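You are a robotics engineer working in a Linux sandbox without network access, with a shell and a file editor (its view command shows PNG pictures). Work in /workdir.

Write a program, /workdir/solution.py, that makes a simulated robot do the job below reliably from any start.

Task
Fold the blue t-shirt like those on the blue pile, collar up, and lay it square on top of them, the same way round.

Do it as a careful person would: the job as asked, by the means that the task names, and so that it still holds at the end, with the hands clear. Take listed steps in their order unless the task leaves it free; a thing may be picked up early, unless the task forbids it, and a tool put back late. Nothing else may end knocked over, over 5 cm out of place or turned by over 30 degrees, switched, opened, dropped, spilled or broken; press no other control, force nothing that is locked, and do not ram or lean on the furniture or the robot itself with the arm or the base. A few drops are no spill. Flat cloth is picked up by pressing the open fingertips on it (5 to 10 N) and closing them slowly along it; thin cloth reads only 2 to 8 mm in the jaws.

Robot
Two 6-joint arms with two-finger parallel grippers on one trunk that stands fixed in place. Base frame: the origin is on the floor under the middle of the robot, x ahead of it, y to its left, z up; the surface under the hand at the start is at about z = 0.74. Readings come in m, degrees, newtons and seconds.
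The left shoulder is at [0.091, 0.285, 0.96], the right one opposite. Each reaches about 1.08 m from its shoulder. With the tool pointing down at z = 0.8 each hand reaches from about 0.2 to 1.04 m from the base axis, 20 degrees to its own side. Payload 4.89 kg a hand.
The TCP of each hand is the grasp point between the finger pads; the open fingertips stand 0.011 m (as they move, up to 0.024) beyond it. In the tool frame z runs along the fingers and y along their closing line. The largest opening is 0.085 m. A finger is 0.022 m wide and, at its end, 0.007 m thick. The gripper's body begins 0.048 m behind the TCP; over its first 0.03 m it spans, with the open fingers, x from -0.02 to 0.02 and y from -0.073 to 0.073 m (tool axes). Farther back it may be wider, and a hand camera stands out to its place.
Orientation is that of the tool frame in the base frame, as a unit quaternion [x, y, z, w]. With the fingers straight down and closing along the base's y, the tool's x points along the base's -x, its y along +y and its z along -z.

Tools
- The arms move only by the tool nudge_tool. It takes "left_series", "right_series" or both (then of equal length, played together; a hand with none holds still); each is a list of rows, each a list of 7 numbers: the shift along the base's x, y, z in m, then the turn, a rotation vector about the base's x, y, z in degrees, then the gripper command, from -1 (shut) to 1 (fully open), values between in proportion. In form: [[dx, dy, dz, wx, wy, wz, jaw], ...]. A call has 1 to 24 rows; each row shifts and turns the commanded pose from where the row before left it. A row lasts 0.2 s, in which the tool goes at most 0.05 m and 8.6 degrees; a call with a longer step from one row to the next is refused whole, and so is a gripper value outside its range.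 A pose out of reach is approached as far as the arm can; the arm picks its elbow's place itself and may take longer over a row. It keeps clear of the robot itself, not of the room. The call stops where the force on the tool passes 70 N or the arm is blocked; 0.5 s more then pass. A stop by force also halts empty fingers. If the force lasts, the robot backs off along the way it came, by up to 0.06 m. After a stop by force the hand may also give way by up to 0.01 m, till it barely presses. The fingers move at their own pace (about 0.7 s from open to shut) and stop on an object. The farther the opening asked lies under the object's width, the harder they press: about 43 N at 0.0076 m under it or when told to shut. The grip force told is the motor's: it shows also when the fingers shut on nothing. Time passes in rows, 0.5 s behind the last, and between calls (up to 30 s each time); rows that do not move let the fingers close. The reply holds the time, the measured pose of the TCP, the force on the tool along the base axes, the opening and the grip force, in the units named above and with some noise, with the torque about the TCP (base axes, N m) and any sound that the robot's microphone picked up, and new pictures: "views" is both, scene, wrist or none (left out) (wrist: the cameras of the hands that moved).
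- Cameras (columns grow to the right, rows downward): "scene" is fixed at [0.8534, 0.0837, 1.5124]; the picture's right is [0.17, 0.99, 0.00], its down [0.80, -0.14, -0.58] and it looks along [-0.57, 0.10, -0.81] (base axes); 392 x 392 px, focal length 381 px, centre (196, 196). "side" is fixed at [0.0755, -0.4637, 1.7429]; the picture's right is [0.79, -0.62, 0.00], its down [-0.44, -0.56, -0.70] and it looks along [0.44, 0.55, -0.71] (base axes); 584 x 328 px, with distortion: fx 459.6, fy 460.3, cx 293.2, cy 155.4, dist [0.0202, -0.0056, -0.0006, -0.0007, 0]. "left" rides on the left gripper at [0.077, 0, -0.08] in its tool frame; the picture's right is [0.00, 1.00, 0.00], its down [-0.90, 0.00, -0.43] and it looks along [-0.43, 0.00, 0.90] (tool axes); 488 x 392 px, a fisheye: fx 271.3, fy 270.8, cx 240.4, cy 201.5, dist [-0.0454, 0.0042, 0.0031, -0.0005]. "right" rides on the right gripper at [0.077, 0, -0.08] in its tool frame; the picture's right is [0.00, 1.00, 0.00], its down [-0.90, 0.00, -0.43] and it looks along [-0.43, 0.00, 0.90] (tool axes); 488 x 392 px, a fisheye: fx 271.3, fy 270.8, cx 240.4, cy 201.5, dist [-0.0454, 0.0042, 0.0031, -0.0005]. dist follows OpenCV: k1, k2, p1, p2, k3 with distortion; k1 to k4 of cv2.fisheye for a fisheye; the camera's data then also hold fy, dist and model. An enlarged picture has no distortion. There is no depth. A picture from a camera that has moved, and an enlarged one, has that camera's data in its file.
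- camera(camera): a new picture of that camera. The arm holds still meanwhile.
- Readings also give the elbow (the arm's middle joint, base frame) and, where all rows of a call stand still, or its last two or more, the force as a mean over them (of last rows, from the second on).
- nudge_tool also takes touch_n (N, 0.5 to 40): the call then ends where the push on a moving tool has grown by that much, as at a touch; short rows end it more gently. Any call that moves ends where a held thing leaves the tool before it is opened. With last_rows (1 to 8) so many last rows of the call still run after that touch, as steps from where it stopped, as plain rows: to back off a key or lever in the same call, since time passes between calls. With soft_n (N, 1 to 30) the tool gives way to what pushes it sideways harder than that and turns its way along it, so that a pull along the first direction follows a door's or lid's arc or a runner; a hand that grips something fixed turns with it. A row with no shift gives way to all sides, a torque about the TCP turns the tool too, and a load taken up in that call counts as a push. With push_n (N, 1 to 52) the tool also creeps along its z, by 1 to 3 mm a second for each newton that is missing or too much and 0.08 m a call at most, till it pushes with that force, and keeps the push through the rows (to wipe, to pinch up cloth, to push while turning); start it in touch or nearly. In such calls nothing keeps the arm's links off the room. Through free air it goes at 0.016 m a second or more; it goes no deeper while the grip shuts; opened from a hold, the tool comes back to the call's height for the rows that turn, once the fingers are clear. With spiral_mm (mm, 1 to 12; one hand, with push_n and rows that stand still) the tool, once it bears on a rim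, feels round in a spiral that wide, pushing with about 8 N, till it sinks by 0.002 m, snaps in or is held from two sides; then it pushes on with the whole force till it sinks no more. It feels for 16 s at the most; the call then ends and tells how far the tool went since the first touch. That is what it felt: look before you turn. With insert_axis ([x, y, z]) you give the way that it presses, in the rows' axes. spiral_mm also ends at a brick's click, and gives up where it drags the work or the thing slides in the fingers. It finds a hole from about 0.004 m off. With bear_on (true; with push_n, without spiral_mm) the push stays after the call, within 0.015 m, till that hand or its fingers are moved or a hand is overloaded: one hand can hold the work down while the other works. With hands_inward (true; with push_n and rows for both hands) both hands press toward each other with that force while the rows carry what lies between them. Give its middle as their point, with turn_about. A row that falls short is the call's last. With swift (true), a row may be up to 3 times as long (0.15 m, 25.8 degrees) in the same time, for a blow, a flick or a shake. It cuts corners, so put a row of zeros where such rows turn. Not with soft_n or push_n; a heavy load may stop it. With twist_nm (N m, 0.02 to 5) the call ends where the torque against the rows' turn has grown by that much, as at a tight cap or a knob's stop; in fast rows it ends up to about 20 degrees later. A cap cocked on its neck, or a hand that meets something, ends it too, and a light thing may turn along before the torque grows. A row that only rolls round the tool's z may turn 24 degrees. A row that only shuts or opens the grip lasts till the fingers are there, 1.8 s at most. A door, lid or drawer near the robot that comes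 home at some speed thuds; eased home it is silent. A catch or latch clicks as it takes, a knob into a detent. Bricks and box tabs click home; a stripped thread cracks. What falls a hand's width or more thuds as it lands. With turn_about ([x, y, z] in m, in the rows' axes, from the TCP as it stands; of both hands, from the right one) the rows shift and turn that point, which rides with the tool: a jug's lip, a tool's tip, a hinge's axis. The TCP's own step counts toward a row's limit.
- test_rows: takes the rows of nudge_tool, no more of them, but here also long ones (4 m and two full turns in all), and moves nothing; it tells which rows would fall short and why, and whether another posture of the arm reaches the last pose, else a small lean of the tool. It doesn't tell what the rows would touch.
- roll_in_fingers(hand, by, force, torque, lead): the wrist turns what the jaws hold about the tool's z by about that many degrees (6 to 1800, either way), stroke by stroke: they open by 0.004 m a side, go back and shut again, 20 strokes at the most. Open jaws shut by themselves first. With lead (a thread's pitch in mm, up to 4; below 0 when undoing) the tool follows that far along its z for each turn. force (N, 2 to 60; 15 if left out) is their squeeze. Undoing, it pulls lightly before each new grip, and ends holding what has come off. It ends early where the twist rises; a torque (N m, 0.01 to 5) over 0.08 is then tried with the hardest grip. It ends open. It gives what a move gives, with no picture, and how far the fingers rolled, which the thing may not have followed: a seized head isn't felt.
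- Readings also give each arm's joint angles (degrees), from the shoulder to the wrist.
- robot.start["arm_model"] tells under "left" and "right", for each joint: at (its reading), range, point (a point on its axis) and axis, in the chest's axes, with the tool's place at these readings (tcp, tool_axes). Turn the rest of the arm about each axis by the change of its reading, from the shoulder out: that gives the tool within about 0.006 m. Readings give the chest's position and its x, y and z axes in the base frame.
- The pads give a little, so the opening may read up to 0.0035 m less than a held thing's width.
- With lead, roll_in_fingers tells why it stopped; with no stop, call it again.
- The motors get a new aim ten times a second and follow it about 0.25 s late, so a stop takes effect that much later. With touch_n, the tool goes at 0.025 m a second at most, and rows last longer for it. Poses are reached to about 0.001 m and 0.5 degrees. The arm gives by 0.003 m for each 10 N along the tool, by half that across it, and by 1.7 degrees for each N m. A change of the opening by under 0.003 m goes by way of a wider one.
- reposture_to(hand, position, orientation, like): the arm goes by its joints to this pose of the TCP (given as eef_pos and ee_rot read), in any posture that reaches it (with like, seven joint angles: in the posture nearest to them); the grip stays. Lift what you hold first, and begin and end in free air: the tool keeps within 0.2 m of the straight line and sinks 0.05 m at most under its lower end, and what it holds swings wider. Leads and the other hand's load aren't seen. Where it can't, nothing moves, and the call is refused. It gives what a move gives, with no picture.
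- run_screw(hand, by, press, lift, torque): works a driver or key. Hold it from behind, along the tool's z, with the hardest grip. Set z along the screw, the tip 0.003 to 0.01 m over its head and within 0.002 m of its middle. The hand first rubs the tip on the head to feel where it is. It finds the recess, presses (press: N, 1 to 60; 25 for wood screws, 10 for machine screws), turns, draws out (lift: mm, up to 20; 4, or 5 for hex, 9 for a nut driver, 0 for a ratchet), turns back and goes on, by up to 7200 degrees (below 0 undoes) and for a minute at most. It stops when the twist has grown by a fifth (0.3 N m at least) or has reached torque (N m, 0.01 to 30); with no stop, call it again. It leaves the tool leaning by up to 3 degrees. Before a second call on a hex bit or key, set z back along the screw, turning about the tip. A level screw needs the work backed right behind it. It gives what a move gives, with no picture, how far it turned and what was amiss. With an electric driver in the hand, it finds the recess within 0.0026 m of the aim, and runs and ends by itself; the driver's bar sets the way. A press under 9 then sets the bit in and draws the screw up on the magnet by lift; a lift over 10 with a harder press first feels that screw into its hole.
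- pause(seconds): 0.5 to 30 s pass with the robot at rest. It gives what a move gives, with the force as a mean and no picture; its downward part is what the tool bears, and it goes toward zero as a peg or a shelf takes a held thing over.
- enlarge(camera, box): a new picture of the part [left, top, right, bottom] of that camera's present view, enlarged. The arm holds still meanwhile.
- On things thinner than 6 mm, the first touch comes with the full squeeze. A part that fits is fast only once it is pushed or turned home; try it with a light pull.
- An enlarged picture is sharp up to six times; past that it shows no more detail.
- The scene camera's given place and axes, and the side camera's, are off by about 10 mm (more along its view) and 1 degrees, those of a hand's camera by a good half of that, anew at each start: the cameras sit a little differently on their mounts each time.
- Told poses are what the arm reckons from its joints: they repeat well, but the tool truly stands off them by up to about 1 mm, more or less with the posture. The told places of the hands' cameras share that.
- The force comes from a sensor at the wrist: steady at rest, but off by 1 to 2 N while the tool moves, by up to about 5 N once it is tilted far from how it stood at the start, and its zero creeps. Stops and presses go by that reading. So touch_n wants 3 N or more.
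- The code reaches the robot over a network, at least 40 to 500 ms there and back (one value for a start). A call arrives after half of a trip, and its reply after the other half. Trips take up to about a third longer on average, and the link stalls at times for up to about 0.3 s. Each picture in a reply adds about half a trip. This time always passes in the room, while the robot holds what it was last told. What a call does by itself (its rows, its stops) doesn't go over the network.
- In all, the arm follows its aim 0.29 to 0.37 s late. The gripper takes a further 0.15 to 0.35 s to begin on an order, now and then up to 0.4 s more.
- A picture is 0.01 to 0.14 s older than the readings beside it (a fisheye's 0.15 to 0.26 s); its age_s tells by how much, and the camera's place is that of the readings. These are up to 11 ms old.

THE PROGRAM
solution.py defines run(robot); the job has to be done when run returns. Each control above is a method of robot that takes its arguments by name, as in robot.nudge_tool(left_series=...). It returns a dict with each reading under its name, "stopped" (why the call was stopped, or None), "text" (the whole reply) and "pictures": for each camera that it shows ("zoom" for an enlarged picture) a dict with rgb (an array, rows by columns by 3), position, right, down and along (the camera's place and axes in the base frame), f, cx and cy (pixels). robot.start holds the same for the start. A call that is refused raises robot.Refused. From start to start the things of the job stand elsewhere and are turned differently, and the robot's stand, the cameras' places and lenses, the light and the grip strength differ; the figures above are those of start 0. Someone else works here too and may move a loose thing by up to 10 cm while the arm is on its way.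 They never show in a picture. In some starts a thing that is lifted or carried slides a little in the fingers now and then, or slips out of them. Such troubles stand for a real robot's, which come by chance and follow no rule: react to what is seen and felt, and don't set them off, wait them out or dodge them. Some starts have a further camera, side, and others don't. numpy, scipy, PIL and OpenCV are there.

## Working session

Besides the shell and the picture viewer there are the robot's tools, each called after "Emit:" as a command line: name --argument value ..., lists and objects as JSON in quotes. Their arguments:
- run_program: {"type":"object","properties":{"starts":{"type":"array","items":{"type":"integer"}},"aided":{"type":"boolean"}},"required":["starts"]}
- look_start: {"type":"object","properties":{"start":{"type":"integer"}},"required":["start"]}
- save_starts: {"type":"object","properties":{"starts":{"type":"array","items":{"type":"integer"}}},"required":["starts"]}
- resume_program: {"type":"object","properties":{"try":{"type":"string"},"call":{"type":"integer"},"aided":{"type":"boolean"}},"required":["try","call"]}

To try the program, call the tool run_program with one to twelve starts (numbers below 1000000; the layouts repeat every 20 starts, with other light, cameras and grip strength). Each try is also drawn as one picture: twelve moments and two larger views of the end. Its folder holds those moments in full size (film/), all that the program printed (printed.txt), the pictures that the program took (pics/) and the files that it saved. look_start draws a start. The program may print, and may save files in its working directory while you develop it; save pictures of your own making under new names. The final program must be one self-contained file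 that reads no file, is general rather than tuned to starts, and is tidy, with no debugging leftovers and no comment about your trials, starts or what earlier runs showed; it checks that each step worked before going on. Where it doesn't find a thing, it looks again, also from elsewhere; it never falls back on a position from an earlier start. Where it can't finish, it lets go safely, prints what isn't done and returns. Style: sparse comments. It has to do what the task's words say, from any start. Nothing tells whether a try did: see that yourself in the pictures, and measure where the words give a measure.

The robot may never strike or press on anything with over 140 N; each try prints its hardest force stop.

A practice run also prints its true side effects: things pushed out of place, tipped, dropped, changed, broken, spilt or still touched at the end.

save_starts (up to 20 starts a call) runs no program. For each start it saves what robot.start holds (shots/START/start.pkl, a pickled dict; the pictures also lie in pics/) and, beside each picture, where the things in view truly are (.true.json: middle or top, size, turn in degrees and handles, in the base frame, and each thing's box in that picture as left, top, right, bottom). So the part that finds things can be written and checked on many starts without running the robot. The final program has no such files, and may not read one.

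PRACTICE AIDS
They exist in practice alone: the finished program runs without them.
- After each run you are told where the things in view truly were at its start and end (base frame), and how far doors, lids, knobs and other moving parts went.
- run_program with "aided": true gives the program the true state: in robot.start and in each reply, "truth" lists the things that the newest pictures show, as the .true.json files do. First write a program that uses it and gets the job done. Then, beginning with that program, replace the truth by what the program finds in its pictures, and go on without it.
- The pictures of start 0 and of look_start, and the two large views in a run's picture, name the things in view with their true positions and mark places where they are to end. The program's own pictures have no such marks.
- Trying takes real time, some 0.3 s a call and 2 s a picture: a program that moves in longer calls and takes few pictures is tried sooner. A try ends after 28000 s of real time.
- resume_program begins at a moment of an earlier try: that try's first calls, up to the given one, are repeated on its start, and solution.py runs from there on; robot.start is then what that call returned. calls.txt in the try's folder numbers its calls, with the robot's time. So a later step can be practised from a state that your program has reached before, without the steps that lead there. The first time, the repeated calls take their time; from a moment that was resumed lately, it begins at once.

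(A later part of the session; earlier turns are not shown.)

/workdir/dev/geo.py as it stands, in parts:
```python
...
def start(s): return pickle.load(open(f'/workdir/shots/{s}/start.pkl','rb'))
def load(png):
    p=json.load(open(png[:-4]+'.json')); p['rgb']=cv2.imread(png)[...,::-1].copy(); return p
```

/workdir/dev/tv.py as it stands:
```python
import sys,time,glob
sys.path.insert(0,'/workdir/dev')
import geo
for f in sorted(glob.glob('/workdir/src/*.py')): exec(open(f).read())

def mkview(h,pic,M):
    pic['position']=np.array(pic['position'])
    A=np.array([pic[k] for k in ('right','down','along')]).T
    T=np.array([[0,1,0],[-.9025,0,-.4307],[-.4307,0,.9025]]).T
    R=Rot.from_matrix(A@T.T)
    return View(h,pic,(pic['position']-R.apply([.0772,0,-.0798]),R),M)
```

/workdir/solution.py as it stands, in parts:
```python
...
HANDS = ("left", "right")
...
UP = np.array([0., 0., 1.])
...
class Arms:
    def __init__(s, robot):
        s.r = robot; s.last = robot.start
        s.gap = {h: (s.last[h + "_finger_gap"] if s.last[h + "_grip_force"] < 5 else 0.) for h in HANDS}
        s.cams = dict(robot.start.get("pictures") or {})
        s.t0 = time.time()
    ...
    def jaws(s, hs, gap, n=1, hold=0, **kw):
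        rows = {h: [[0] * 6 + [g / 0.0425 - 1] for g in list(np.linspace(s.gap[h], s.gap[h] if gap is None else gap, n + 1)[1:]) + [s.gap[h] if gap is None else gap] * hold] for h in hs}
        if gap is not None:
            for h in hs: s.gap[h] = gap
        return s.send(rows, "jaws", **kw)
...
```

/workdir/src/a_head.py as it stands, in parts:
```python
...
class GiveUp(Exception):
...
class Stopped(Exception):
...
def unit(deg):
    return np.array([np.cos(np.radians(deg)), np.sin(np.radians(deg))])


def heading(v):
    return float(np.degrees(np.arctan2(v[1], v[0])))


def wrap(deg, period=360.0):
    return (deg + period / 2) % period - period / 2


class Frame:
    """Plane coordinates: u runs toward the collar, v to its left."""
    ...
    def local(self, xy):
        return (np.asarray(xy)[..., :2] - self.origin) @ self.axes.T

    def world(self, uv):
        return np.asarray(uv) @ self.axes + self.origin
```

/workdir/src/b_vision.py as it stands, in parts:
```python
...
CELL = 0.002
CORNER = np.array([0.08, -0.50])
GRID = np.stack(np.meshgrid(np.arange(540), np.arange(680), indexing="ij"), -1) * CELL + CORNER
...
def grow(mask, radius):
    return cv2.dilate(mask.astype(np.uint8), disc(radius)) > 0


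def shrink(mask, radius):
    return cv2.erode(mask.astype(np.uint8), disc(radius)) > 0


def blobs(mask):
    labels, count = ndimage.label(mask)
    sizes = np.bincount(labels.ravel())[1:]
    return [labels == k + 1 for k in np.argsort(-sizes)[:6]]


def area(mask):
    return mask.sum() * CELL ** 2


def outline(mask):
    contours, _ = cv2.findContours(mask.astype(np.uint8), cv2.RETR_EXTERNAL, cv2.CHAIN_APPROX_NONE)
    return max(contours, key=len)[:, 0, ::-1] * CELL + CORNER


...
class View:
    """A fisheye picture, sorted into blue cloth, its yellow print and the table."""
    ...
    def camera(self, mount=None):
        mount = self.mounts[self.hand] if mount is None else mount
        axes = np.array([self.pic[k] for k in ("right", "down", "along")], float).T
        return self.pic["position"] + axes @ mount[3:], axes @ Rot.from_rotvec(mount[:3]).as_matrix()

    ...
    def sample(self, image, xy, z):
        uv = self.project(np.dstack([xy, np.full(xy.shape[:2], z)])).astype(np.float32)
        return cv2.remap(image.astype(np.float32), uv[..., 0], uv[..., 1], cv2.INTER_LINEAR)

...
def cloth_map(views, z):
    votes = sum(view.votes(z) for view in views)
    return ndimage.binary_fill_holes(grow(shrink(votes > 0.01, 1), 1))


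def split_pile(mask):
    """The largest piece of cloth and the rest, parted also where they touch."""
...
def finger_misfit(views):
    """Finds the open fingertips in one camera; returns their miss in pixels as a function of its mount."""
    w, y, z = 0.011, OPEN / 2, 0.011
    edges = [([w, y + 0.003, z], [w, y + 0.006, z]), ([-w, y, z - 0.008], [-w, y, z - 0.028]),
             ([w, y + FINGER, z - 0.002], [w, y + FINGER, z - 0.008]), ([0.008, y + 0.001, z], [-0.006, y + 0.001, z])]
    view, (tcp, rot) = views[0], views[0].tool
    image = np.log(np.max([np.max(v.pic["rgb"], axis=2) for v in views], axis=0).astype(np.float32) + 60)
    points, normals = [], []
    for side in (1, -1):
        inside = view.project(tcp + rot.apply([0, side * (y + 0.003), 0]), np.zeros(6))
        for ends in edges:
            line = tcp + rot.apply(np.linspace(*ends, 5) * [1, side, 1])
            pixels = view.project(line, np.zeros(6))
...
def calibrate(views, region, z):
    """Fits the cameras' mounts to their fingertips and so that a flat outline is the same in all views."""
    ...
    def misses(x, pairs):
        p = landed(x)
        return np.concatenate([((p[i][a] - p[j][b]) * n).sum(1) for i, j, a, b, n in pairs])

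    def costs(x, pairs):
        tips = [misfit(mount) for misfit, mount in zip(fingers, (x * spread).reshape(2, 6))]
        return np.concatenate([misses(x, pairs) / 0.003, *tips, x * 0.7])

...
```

```bash
cd /workdir; python3 - <<'EOF'
s=open('src/b_vision.py').read()
s=s.replace("w, y, z = 0.011, OPEN / 2, 0.011","w, y, z = 0.011, 0.043, 0.0093").replace("([0.008, y + 0.001, z], [-0.006, y + 0.001, z])","([0.008, y, z], [-0.006, y, z])")
s=s.replace("misses(x, pairs) / 0.003","misses(x, pairs) / 0.002")
s+='''

def table_limits(views):
    """How far the table goes ahead and to the left; walls may stand beyond."""
    seen = sum(view.sample(view.table | view.cloth, GRID, TABLE_Z) for view in views)
    top = blobs(shrink(seen > 0.5, 4))[0]
    ends = [np.where(top, GRID[..., k], -1).max(axis=k) for k in (0, 1)]
    return np.array([np.percentile(e[e > -1], 70) for e in ends]) + 4 * CELL


def surface_height(views, region):
    """The level at which the print on a piece of cloth agrees between the views."""
    xy = GRID[region][None, ::2]
    levels = np.arange(TABLE_Z, TABLE_Z + 0.13, 0.002)
    scores = []
    for z in levels:
        prints = np.array([view.sample(view.yellow, xy, z) for view in views])
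        plain = np.array([view.sample(view.blue, xy, z) for view in views])
        same = (prints.sum(0) ** 2 - (prints ** 2).sum(0)).sum()
        scores.append(same / (same + 4 * (prints.sum(0) * plain.sum(0)).sum() + prints.sum() + 1))
    return levels[np.argmax(scores)] if max(scores) > 0.25 else None


class Box:
    """The rectangle that best matches an outline; its frame sits in the middle."""

    def __init__(self, mask, yaw):
        self.mask, self.points = mask, outline(mask)
        centre, _, angle = cv2.minAreaRect(self.points.astype(np.float32))
        self.frame = Frame(centre, yaw + wrap(angle - yaw, 90))
        for _ in range(3):
            uv = self.frame.local(self.points)
            self.length, self.width = np.ptp(uv, axis=0)
            left, right = self.edge(1), self.edge(-1)
            ends = [np.percentile(uv[s * uv[:, 0] > 0.4 * self.length, 0], 50 + 25 * s) for s in (-1, 1)]
            self.length, self.width = ends[1] - ends[0], left[1] - right[1]
            self.taper = (left[0] - right[0]) * self.length
            slope, middle = (left + right) / 2
            self.frame = Frame(self.frame.world([np.mean(ends), middle]), self.frame.yaw + heading([1, slope]))
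        self.fill = area(mask) / (self.length * self.width)
        self.overhang = (abs(self.frame.local(self.points)) - [self.length / 2, self.width / 2]).max()

    def edge(self, side):
        u, v = self.frame.local(self.points).T
        on = (abs(u) < 0.36 * self.length) & (side * v > 0)
        return np.polyfit(u[on], v[on], 1)


class Shirt:
    """The outline of the open shirt; its frame sits in the middle of the hem."""

    def __init__(self, mask):
        self.mask, points = mask, outline(mask)
        centre = GRID[mask].mean(0)
        tree = cKDTree(points)

        def asymmetry(yaw):
            frame = Frame(centre, yaw)
            return tree.query(frame.world(frame.local(points[::4]) * [1, -1]))[0].mean()

        yaw = min(np.arange(-90, 90, 2.0), key=asymmetry)
        yaw = min(yaw + np.arange(-2, 2, 0.1), key=asymmetry)
        self.asymmetry = asymmetry(yaw)
        u, v = Frame(centre, yaw).local(points).T
        if u[abs(v).argmax()] < 0:
            yaw, u, v = wrap(yaw + 180), -u, -v
        hem = np.median(u[u < u.min() + 0.012]) - CELL
        self.frame = Frame(centre + hem * unit(yaw), yaw)
        self.shape = self.frame.local(points)
        u, v = self.shape.T
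        self.length = u.max() + CELL
        self.half = np.median(abs(v[(u > 0.1 * self.length) & (u < 0.45 * self.length)])) + CELL
        self.cuffs = {}
        for side in (1, -1):
            sleeve = self.shape[side * v > self.half + 0.015] * [1, side]
            if len(sleeve):
                self.cuffs[side] = sleeve[(sleeve @ [0.25, 1]).argmax()], sleeve[(sleeve @ [-1, 0.25]).argmax()]

    def shoulder(self, v):
        """The length of the shirt at that distance from its middle."""
        return self.shape[abs(abs(self.shape[:, 1]) - v) < 0.004, 0].max()

    def follow(self, mask, side):
        """Moves the frame to where the unfolded side now lies; returns the misfit."""
        own = self.shape[side * self.shape[:, 1] > -0.03]
        points = outline(mask)
        tree, fits = cKDTree(points), []
        uv = self.frame.local(points)
        moved = [(uv[:, 0].min() + uv[:, 0].max() - self.length) / 2,
                 side * ((side * uv[:, 1]).max() - (side * own[:, 1]).max())]
        for frame in (self.frame, Frame(self.frame.world(moved), self.frame.yaw)):
            for _ in range(60):
                gap, index = tree.query(frame.world(own))
                keep = gap < max(0.008, 2.5 * np.percentile(gap, 75))
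                a, b = own[keep], points[index[keep]]
                m = (a - a.mean(0)).T @ (b - b.mean(0))
                yaw = heading([m[0, 0] + m[1, 1], m[0, 1] - m[1, 0]])
                frame = Frame(b.mean(0) - Frame([0, 0], yaw).world(a.mean(0)), yaw)
            fits.append((np.percentile(gap, 85), frame))
        misfit, self.frame = min(fits, key=lambda fit: fit[0])
        self.mask = mask
        return misfit

    def reach(self, side):
        """How far the cloth now goes to that side, at five places from hem to shoulder."""
        u, v = self.frame.local(outline(self.mask)).T
        return np.array([np.max(side * v[abs(u - k * self.length) < 0.02], initial=0) + CELL / 2
                         for k in (0.08, 0.3, 0.5, 0.7, 0.88)])
'''
open('src/b_vision.py','w').write(s)
EOF
cat > src/c_arms.py <<'EOF'


# ---------------------------------------------------------------- moving
# A pose is [x, y, z of the shut fingertips, yaw, lean toward +x, lean toward +y, opening].

def pose(xy, z, yaw=0.0, lean=(0.0, 0.0), gap=OPEN):
    return np.array([xy[0], xy[1], z, yaw, lean[0], lean[1], gap], float)


def changed(p, shift=(0.0, 0.0), rise=0.0, gap=None):
    return pose(p[:2] + shift, p[2] + rise, p[3], p[4:6], p[6] if gap is None else gap)


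def rotation(p):
    lean = Rot.from_rotvec([-p[5], p[4], 0], degrees=True)
    return lean * Rot.from_euler("z", p[3], degrees=True) * Rot.from_quat([0, 1, 0, 0])


def lower_finger(p, gap):
    """The inner edge of the lower fingertip of a leaning hand, seen from the pose's point."""
    rot = rotation(p)
    side = -np.sign(rot.apply([0, 1, 0])[2])
    return rot.apply([0, side * gap / 2, np.sqrt(0.0572 ** 2 - (gap / 2 - 0.006) ** 2) - 0.0572])


def on_lower_finger(p, thickness=0.0):
    """The pose whose lower fingertip is at p's point, with that much cloth in the jaws."""
    return np.append(p[:3] - lower_finger(p, max(p[6], thickness)), p[3:])


def between(a, b, count):
    return list(np.linspace(a, b, count + 1)[1:])


def arm_shape(hand, p):
    """Spheres (x, y, z, radius) along the arm in that pose, or None if it is out of reach."""
    side, tip = SIDE[hand], p[:3]
    base = np.array([0.06, 0.42 * side, 0.96])
    x, y, z = rotation(p).as_matrix().T
    wrist = tip - 0.266 * z
    radius = np.linalg.norm((wrist - base)[:2])
    if radius < 0.2:
        return None
    pan = heading(wrist - base) + side * np.degrees(np.arcsin(0.134 / radius))
    ahead, left = np.append(unit(pan), 0), np.append(unit(pan + 90), 0)
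    inward = -side * left
    link = np.cross(z, left)
    joint = wrist - 0.1 * link / np.linalg.norm(link)
    forearm = joint - 0.127 * inward
    out, rise = (forearm - base) @ ahead, forearm[2] - base[2]
    span = np.hypot(out, rise)
    if not 0.16 < span < 0.808:
        return None
    slope = np.arctan2(rise, out) + np.arccos((0.425 ** 2 + span ** 2 - 0.392 ** 2) / (2 * 0.425 * span))
    elbow = base + 0.425 * (np.cos(slope) * ahead + np.sin(slope) * UP)
    parts = [(base + 0.04 * inward, base + 0.158 * inward, 0.06), (base + 0.138 * inward, elbow + 0.138 * inward, 0.05),
             (elbow, elbow + 0.147 * inward, 0.055), (elbow, forearm, 0.04), (forearm - 0.02 * inward, joint, 0.04),
             (joint, wrist, 0.045), (wrist - 0.02 * z, tip - 0.12 * z, 0.04),
             (tip - 0.085 * z - 0.05 * y, tip - 0.085 * z + 0.05 * y, 0.022),
             (tip - 0.104 * z + 0.077 * x, tip - 0.14 * z + 0.05 * x, 0.022), (tip - 0.01 * z, tip - 0.08 * z, 0.015)]
    return np.vstack([np.linspace([*a, r], [*b, r], 9) for a, b, r in parts])


def arm_gap(a, b):
    return (np.linalg.norm(a[:, None, :3] - b[:, :3], axis=2) - a[:, 3:] - b[:, 3]).min()


def room_gap(shape, limits):
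    """Distance to the table's far and left ends and to the robot's stand."""
    moving = shape[18:]
    stand = np.hypot(np.maximum(moving[:, 0] - 0.17, 0), np.maximum(moving[:, 2] - 0.80, 0))
    return (np.minimum((limits - moving[:, :2]).min(1), stand - 0.01) - moving[:, 3]).min()


class Arms:
    REST = {"left": pose([0.50, 0.28], 1.02), "right": pose([0.45, -0.18], 1.02)}

    def __init__(self, robot):
        self.robot, self.state = robot, robot.start
        self.gap = {hand: OPEN for hand in HANDS}
        self.limits = np.array([np.inf, np.inf])

    def tool(self, hand):
        return np.array(self.state[hand + "_eef_pos"]), Rot.from_quat(self.state[hand + "_ee_rot"])

    def pose(self, hand):
        tcp, rot = self.tool(hand)
        back = -rot.apply(UP)
        lean = heading([back[2], np.hypot(*back[:2])]) * unit(heading(back))
        yaw = -(rotation(pose([0, 0], 0, 0, lean)).inv() * rot).as_rotvec(degrees=True)[2]
        tip = tcp - TIP * back
        return pose(tip, tip[2], yaw, lean, self.gap[hand])

    def opening(self, hand):
        return self.state[hand + "_finger_gap"]

    def push(self, hand):
        return self.state[hand + "_wrist_force"][2]

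    def clearance(self, poses):
        """The least room that the arms have in these poses; negative if they cannot be taken."""
        shapes = [arm_shape(hand, p) for hand, p in poses.items()]
        if any(shape is None for shape in shapes):
            return -1.0
        gaps = [room_gap(shape, self.limits) for shape in shapes]
        return min(gaps + [arm_gap(*shapes) - 0.025] if len(shapes) == 2 else gaps)

    def path_clearance(self, paths):
        return min(self.clearance(dict(zip(paths, poses))) for poses in zip(*paths.values()))

    def follow(self, paths, step=0.04, **options):
        """Runs through lists of poses, one list for each hand that moves."""
        dense = {hand: [self.pose(hand)] for hand in paths}
        for goals in zip(*paths.values()):
            deltas = [goal - dense[hand][-1] for hand, goal in zip(paths, goals)]
            count = max(max(np.linalg.norm(d[:3]) / step, np.linalg.norm(d[3:6]) / 7.0) for d in deltas)
            for hand, goal in zip(paths, goals):
                dense[hand] += between(dense[hand][-1], goal, max(1, int(np.ceil(count))))
        rows = {hand: [self.row(a, b) for a, b in zip(poses, poses[1:])] for hand, poses in dense.items()}
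        total = len(next(iter(rows.values())))
        for first in range(0, total, 24):
            self.send({hand: r[first:first + 24] for hand, r in rows.items()}, **options)
            for hand in paths:
                miss = (self.pose(hand) - dense[hand][min(first + 24, total)])[:2 if options else 3]
                if np.linalg.norm(miss) > 0.012:
                    raise Stopped(f"the {hand} hand fell short of its goal")

    @staticmethod
    def row(a, b):
        ra, rb = rotation(a), rotation(b)
        shift = b[:3] - a[:3] - TIP * (rb.apply(UP) - ra.apply(UP))
        return [*shift, *(rb * ra.inv()).as_rotvec(degrees=True), np.clip(2 * b[6] / OPEN - 1, -1, 1)]

    def send(self, rows, **options):
        series = {hand + "_series": np.array(r, float).tolist() for hand, r in rows.items()}
        self.state = self.robot.nudge_tool(**series, **options)
        self.gap.update({hand: (r[-1][6] + 1) * OPEN / 2 for hand, r in rows.items()})
        if self.state["stopped"]:
            raise Stopped(self.state["stopped"])

    def hold(self, hands, count, **options):
        self.send({hand: [[0] * 6 + [2 * self.gap[hand] / OPEN - 1]] * count for hand in hands}, **options)

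    def travel(self, goals):
        """Takes the empty hands to these poses, above all that is on the table and clear of each other."""
        now = {hand: self.pose(hand) for hand in HANDS}
        goals = {**now, **goals}

        def high(poses):
            return {hand: changed(p, rise=max(0, TABLE_Z + 0.12 - p[2])) for hand, p in poses.items()}

        a, b = high(now), high(goals)
        for via in ([], [{**a, "left": b["left"]}], [{**a, "right": b["right"]}], [self.REST],
                    [{**a, "right": self.REST["right"]}, {**b, "right": self.REST["right"]}]):
            stops = [a, *via, b]
            paths = {hand: [p for s, t in zip(stops, stops[1:]) for p in between(s[hand], t[hand], 8)] for hand in HANDS}
            if self.path_clearance(paths) > min(0, self.clearance(a), self.clearance(b)) - 0.003:
                return self.follow({hand: [stop[hand] for stop in stops + [goals]] for hand in HANDS})
        raise GiveUp("the arms have no clear way")
EOF
cat > src/d_job.py <<'EOF'


# ---------------------------------------------------------------- the job

class Grip:
    """A pinch at an edge: the inner finger stays at `spot`, the outer one comes in along `out`."""

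    def __init__(self, edge, out, bite, yaw, lean=2.0, splay=(0.0, 0.0)):
        self.out, self.gap = out, bite + 0.012
        self.spot = edge - bite * out
        self.yaw = yaw + wrap(heading(out) - 90 - yaw, 180)
        self.lean = lean * out + splay

    def pose(self, height):
        return pose(self.spot + self.out * self.gap / 2, TABLE_Z + height, self.yaw, self.lean, self.gap)


class Job:
    def __init__(self, robot):
        self.robot, self.arms = robot, Arms(robot)
        self.mounts = {hand: np.zeros(6) for hand in HANDS}
        self.shirt = self.pile = self.pile_top = None

    def look(self, hands=HANDS):
        pictures = {hand: self.robot.camera(camera=hand)["pictures"][hand] for hand in hands}
        return [View(hand, pic, self.arms.tool(hand), self.mounts) for hand, pic in pictures.items()]

    def survey(self):
        """Calibrates the hand cameras and finds the shirt, the pile and the table's ends."""
        flat = TABLE_Z + 0.002
        for ahead, up in ((0.0, 0.0), (0.08, 0.06), (-0.04, 0.1)):
            views = []
            for left, right in ((pose([0.42, 0.34], 1.12, 0, (8, -3)), pose([0.42, -0.12], 1.12, 0, (8, -5))),
                                (pose([0.56, 0.27], 1.04, -75), pose([0.56, -0.12], 1.04, 75)),
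                                (pose([0.62, 0.22], 1.0, 0, (25, -12)), pose([0.62, -0.04], 1.0, 0, (25, -12)))):
                self.arms.travel({"left": changed(left, (ahead, 0), up), "right": changed(right, (ahead, 0), up)})
                views += self.look()
            shirt, pile = split_pile(cloth_map(views, flat))
            if shirt is None or calibrate(views, grow(shirt, 15) & ~grow(pile, 20), flat) > 0.004:
                continue
            shirt, pile = split_pile(cloth_map(views, flat))
            if shirt is None:
                continue
            self.arms.limits = table_limits(views)
            self.shirt, self.pile = Shirt(shirt), Box(pile, 0)
            self.pile_top = surface_height(views, grow(pile, 15))
            if self.pile_top and len(self.shirt.cuffs) == 2 and self.shirt.asymmetry < 0.008:
                return self.find_pile()
        raise GiveUp("no open shirt and pile were found")

    def over_pile(self):
        for lean in (5, 12, 20, 28):
            p = pose(self.pile.frame.origin + [0.02, -0.01], self.pile_top + 0.2, 0, (18, -lean))
            if self.arms.clearance({"left": p}) > 0:
                return p
        return pose([0.45, self.arms.limits[1] - 0.2], self.pile_top + 0.24, 0, (18, -15))

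    def find_pile(self):
        for _ in range(3):
            self.arms.travel({"left": self.over_pile(), "right": Arms.REST["right"]})
            views, before = self.look(["left"]), self.pile.frame
            mask = cloth_map(views, self.pile_top - 0.008)
            prints = views[0].sample(views[0].yellow, GRID, self.pile_top) > 0.5
            cores = [core for core in blobs(shrink(mask, 0.04 / CELL)) if (core & prints).any()]
            if cores:
                self.pile = Box(blobs(mask & grow(cores[0], 0.058 / CELL))[0], 0)
                if np.linalg.norm(self.pile.frame.origin - before.origin) < 0.04:
                    return
        raise GiveUp("the pile could not be measured")

    def find_cloth(self, centre, length, height):
        """Looks from both sides at the piece of cloth that was last about `centre`."""
        z = 1.08 if length > 0.3 else 0.98
        for up in (0.0, 0.1):
            x = max(centre[0] - (0.02 if length > 0.3 else -0.02), 0.38)
            self.arms.travel({hand: pose([x, centre[1] + 0.115 * SIDE[hand]], z + up, 0, (8, 0)) for hand in HANDS})
            views = self.look()
            mask = cloth_map(views, TABLE_Z + height)
            prints = sum(view.sample(view.yellow, GRID, self.pile_top) for view in views) > 0.5
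            cores = blobs(shrink(mask, 0.04 / CELL))
            own = [core for core in cores if area(core & prints) < 0.001]
            if own:
                far = [ndimage.distance_transform_edt(~core) for core in cores if core is not own[0]]
                near = ndimage.distance_transform_edt(~own[0])
                for other in far:
                    mask &= (other > near) | (other > 0.06 / CELL)
                return next(piece for piece in blobs(mask) if (piece & own[0]).any())
        raise GiveUp("the shirt was lost from sight")

    def pinch(self, grips, height=0.007):
        arms = self.arms
        arms.follow({hand: [grip.pose(height)] for hand, grip in grips.items()})
        for _ in range(4):
            arms.hold(grips, 5, push_n=6.5)
            if all(arms.push(hand) > 4 for hand in grips):
                break
        shut = {hand: changed(arms.pose(hand), -grip.out * grip.gap / 2, gap=0) for hand, grip in grips.items()}
        arms.follow({hand: between(arms.pose(hand), p, 6) + [p] for hand, p in shut.items()}, push_n=6.5)
EOF
cat > dev/dbg.py <<'EOF'

import time, pickle
T0 = time.time()
def LOG(*a):
    with open("log.txt", "a") as f: print(*a, file=f)
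_send = Arms.send
def send(self, rows, **o):
    try: _send(self, rows, **o)
    finally:
        l = self.state
        LOG(f"[{l['time']:.1f}|{time.time()-T0:.0f}] n{len(next(iter(rows.values())))}{'P' if 'push_n' in o else ''}", *[f"{h[0]}:{np.round(self.pose(h)[:3],3).tolist()}{np.round(self.pose(h)[3:6]).astype(int).tolist()} F{l[h+'_wrist_force'][2]} g{l[h+'_finger_gap']*1000:.1f}/{l[h+'_grip_force']:.0f}" for h in rows], l["stopped"] or "",
            *[x for x in l["text"].split("\n") if not x.startswith(("left_", "right_", "chest", "time", "left joints", "right joints", "truth"))])
Arms.send = send
def R3(x): return np.round(np.array(x, float), 3).tolist()
def show(b): return f"c{R3(b.frame.origin)} yaw{b.frame.yaw:.1f} L{b.length:.3f} W{b.width:.3f} taper{b.taper:.3f} fill{b.fill:.2f} over{b.overhang:.3f}"
CAMS = {}
def zoom(job, P, size=0.2, cam="scene"):
    if cam not in CAMS: CAMS[cam] = (job.robot.start.get("pictures") or {}).get(cam) or job.robot.camera(camera=cam)["pictures"][cam]
    p = CAMS[cam]; d = np.array(P) - p["position"]; H, W = p["rgb"].shape[:2]
    u, v = p["cx"] + p["f"] * (d @ p["right"]) / (d @ p["along"]), p["cy"] + p["f"] * (d @ p["down"]) / (d @ p["along"])
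    r = min(max(size / 2 * p["f"] / np.linalg.norm(d), 20), H / 2 - 1)
    u = np.clip(u, r, W - r); v = np.clip(v, r, H - r)
    return job.robot.enlarge(camera=cam, box=[int(u - r), int(v - r), int(u + r), int(v + r)])
def look(self, hands=HANDS):
    out = []; seen = set()
    for hand in hands:
        r = self.robot.camera(camera=hand)
        for t in r.get("truth") or []:
            if t["name"] == "blue t-shirt" and not seen: seen.add(1); LOG("   TRUTH", {k: v for k, v in t.items() if k not in ("name", "box", "centre")})
        out.append(View(hand, r["pictures"][hand], self.arms.tool(hand), self.mounts))
    return out
Job.look = look
def dump(job, name):
    import json
    s = job.shirt; p = job.pile
    json.dump(dict(mounts={h: m.tolist() for h, m in job.mounts.items()}, limits=job.arms.limits.tolist(), top=float(job.pile_top), shape=np.round(s.shape, 4).tolist(), frame=[*s.frame.origin, s.frame.yaw], pile=np.round(p.points, 4).tolist(), gap=job.arms.gap, t=job.arms.state["time"]), open(name + ".json", "w"))
    LOG("DUMP", name, job.arms.state["time"])
def restore(robot, d):
    job = Job(robot)
    if "left_eef_pos" not in robot.start: job.arms.state = robot.pause(seconds=0.5)
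    def fill(P):
        m = np.zeros(GRID.shape[:2], np.uint8); cv2.fillPoly(m, [np.rint((np.array(P) - CORNER) / CELL).astype(np.int32)[:, ::-1].copy()], 1); return m > 0
    job.mounts.update({h: np.array(m) for h, m in d["mounts"].items()}); job.arms.limits = np.array(d["limits"]); job.pile_top = d["top"]; job.arms.gap = d["gap"]
    job.shirt = Shirt(fill(Frame(d["frame"][:2], d["frame"][2]).world(d["shape"]))); job.pile = Box(fill(d["pile"]), 0)
    return job
EOF
cat > dev/e7.py <<'EOF'

def side_fold(job, side, edge, hem_deg, hem_bite, cuff_k, cuff_bite, lean_end=45, h_end=0.024):
    arms, s = job.arms, job.shirt; F = s.frame; m = np.array([1, side])
    W = lambda uv: F.world(np.array(uv) * m); D = lambda uv: (np.array(uv) * m) @ F.axes
    tip, low = s.cuffs[side]
    cuff_deg = heading(tip - low) + 90
    spec = {"right": (np.array([0.0 if hem_deg else 0.025, s.half]), 90 + hem_deg, hem_bite),
            "left": (tip + cuff_k * (low - tip), cuff_deg if cuff_k else cuff_deg - 40, cuff_bite)}
    grips = {h: Grip(W(e), D(unit(a)), b, 0) for h, (e, a, b) in spec.items()}
    arms.travel({h: g.pose(0.07) for h, g in grips.items()})
    job.pinch(grips); job.look()
    paths = {h: [] for h in grips}
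    for h, (e, a, b) in spec.items():
        u, v = e - b * unit(a); r = v - edge
        for t in np.linspace(0, 1, 15)[1:]:
            vv = edge + r * np.cos(np.pi * t) + 0.005 * t
            z = r * 0.72 * np.sin(np.pi * t) ** 1.2 + h_end * t + 0.002 * (1 - t)
            paths[h].append(pose(W([u, vv]), TABLE_Z + z, F.yaw + (grips[h].yaw - F.yaw) * (1 - 2 * t), grips[h].lean * (1 - t) + t * lean_end * D(unit(-a)), 0))
    LOG("clear", arms.path_clearance(paths))
    arms.follow(paths); job.look()
    rel = {}
    for h, (e, a, b) in spec.items():
        p = paths[h][-1]
        o = on_lower_finger(changed(p, gap=0.04))
        rel[h] = between(p, o, 3) + [o, changed(o, 0.03 * D(unit(-a)), 0.008), changed(o, 0.04 * D(unit(-a)), 0.05)]
    arms.follow({h: r[:4] for h, r in rel.items()}); job.look()
    arms.follow({h: r[4:] for h, r in rel.items()}, 0.02)
    mask = job.find_cloth(F.world([s.length / 2, 0]), s.length, 0.004)
    LOG("misfit", s.follow(mask, -side) if side < 0 else 0, R3(s.frame.origin), s.frame.yaw, "reach", R3(s.reach(-1)), R3(s.reach(1)))
    zoom(job, [*F.world([s.length / 2, 0]), 0.75], 0.5)
    return mask

def run(robot):
    job = Job(robot); job.survey(); s = job.shirt
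    LOG("mounts", {h: R3(m * 1000) for h, m in job.mounts.items()}, "limits", job.arms.limits, "top", job.pile_top, show(job.pile))
    LOG("shirt", R3(s.frame.origin), s.frame.yaw, s.length, s.half, s.cuffs)
    dump(job, "s0")
    side_fold(job, -1, 0.092, 35, 0.04, 0, 0.035)
    m = side_fold(job, 1, 0.092, 0, 0.028, 0.5, 0.022)
    LOG(show(Box(m, 0))); dump(job, "s2")
EOF
cat > dev/mk.sh <<'EOF'
#!/bin/bash
cd /workdir; cat src/*.py dev/dbg.py > solution.py
[ -n "$2" ] && echo "STATE = $(cat $2)" >> solution.py
cat dev/$1.py >> solution.py; python3 -m py_compile solution.py
EOF
chmod +x dev/mk.sh; dev/mk.sh e7; cd dev; python3 -c "
from tv import *
names=['005_left','006_right','009_left','010_right','013_right','016_left']
M={h:np.zeros(6) for h in HANDS}
V=[mkview(n[4:],geo.load(f'../runs/004_start0/pics/{n}.png'),M) for n in names]
sh,pile=split_pile(cloth_map(V,.742)); print(calibrate(V,grow(sh,15)&~grow(pile,20),.742),M); sh,pile=split_pile(cloth_map(V,.742))
s=Shirt(sh); print(s.frame.origin,s.frame.yaw,s.length,s.half,s.cuffs,s.asymmetry,s.follow(sh,1),s.reach(1),s.shoulder(.09)); print(table_limits(V),surface_height(V,grow(pile,15))); b=Box(pile,0); print(b.frame.origin,b.frame.yaw,b.length,b.width,b.fill,b.overhang)
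class R: start=geo.start(0)
a=Arms(R); p=pose([.5,.1],.9,70,(20,-30)); q=rotation(p); R.start['left_ee_rot']=q.as_quat(); print(a.pose('left'),a.clearance({h:a.pose(h) for h in HANDS}))
"
```

```text
0.0007826672343220006 {'left': array([ 0.00486309, -0.00648125, -0.00203505, -0.00116876,  0.00178448,
        0.01018888]), 'right': array([-0.00534256, -0.00999413,  0.01285257, -0.00468097, -0.00578235,
        0.00056678])}
[0.3167245  0.14181619] -1.2999999999999976 0.45056282390086627 0.1661110863088013 {1: (array([0.33751114, 0.25790742]), array([0.25075891, 0.20192483])), -1: (array([0.34117449, 0.25614178]), array([0.25197203, 0.20415217]))} 0.0009632954245711618 8.455206652451151e-16 [0.16616873 0.16612035 0.16643498 0.25681718 0.20178447] 0.42939071545151364
[0.982 0.686] 0.77
[0.49971807 0.51862587] 1.2753536433150332 0.22344088857193334 0.20722488005020423 0.9787806038084689 0.0070404655817322415
[  0.5477645    0.40685325   0.99349727  70.          20.
 -30.           0.085     ] 0.2739704786062724
```

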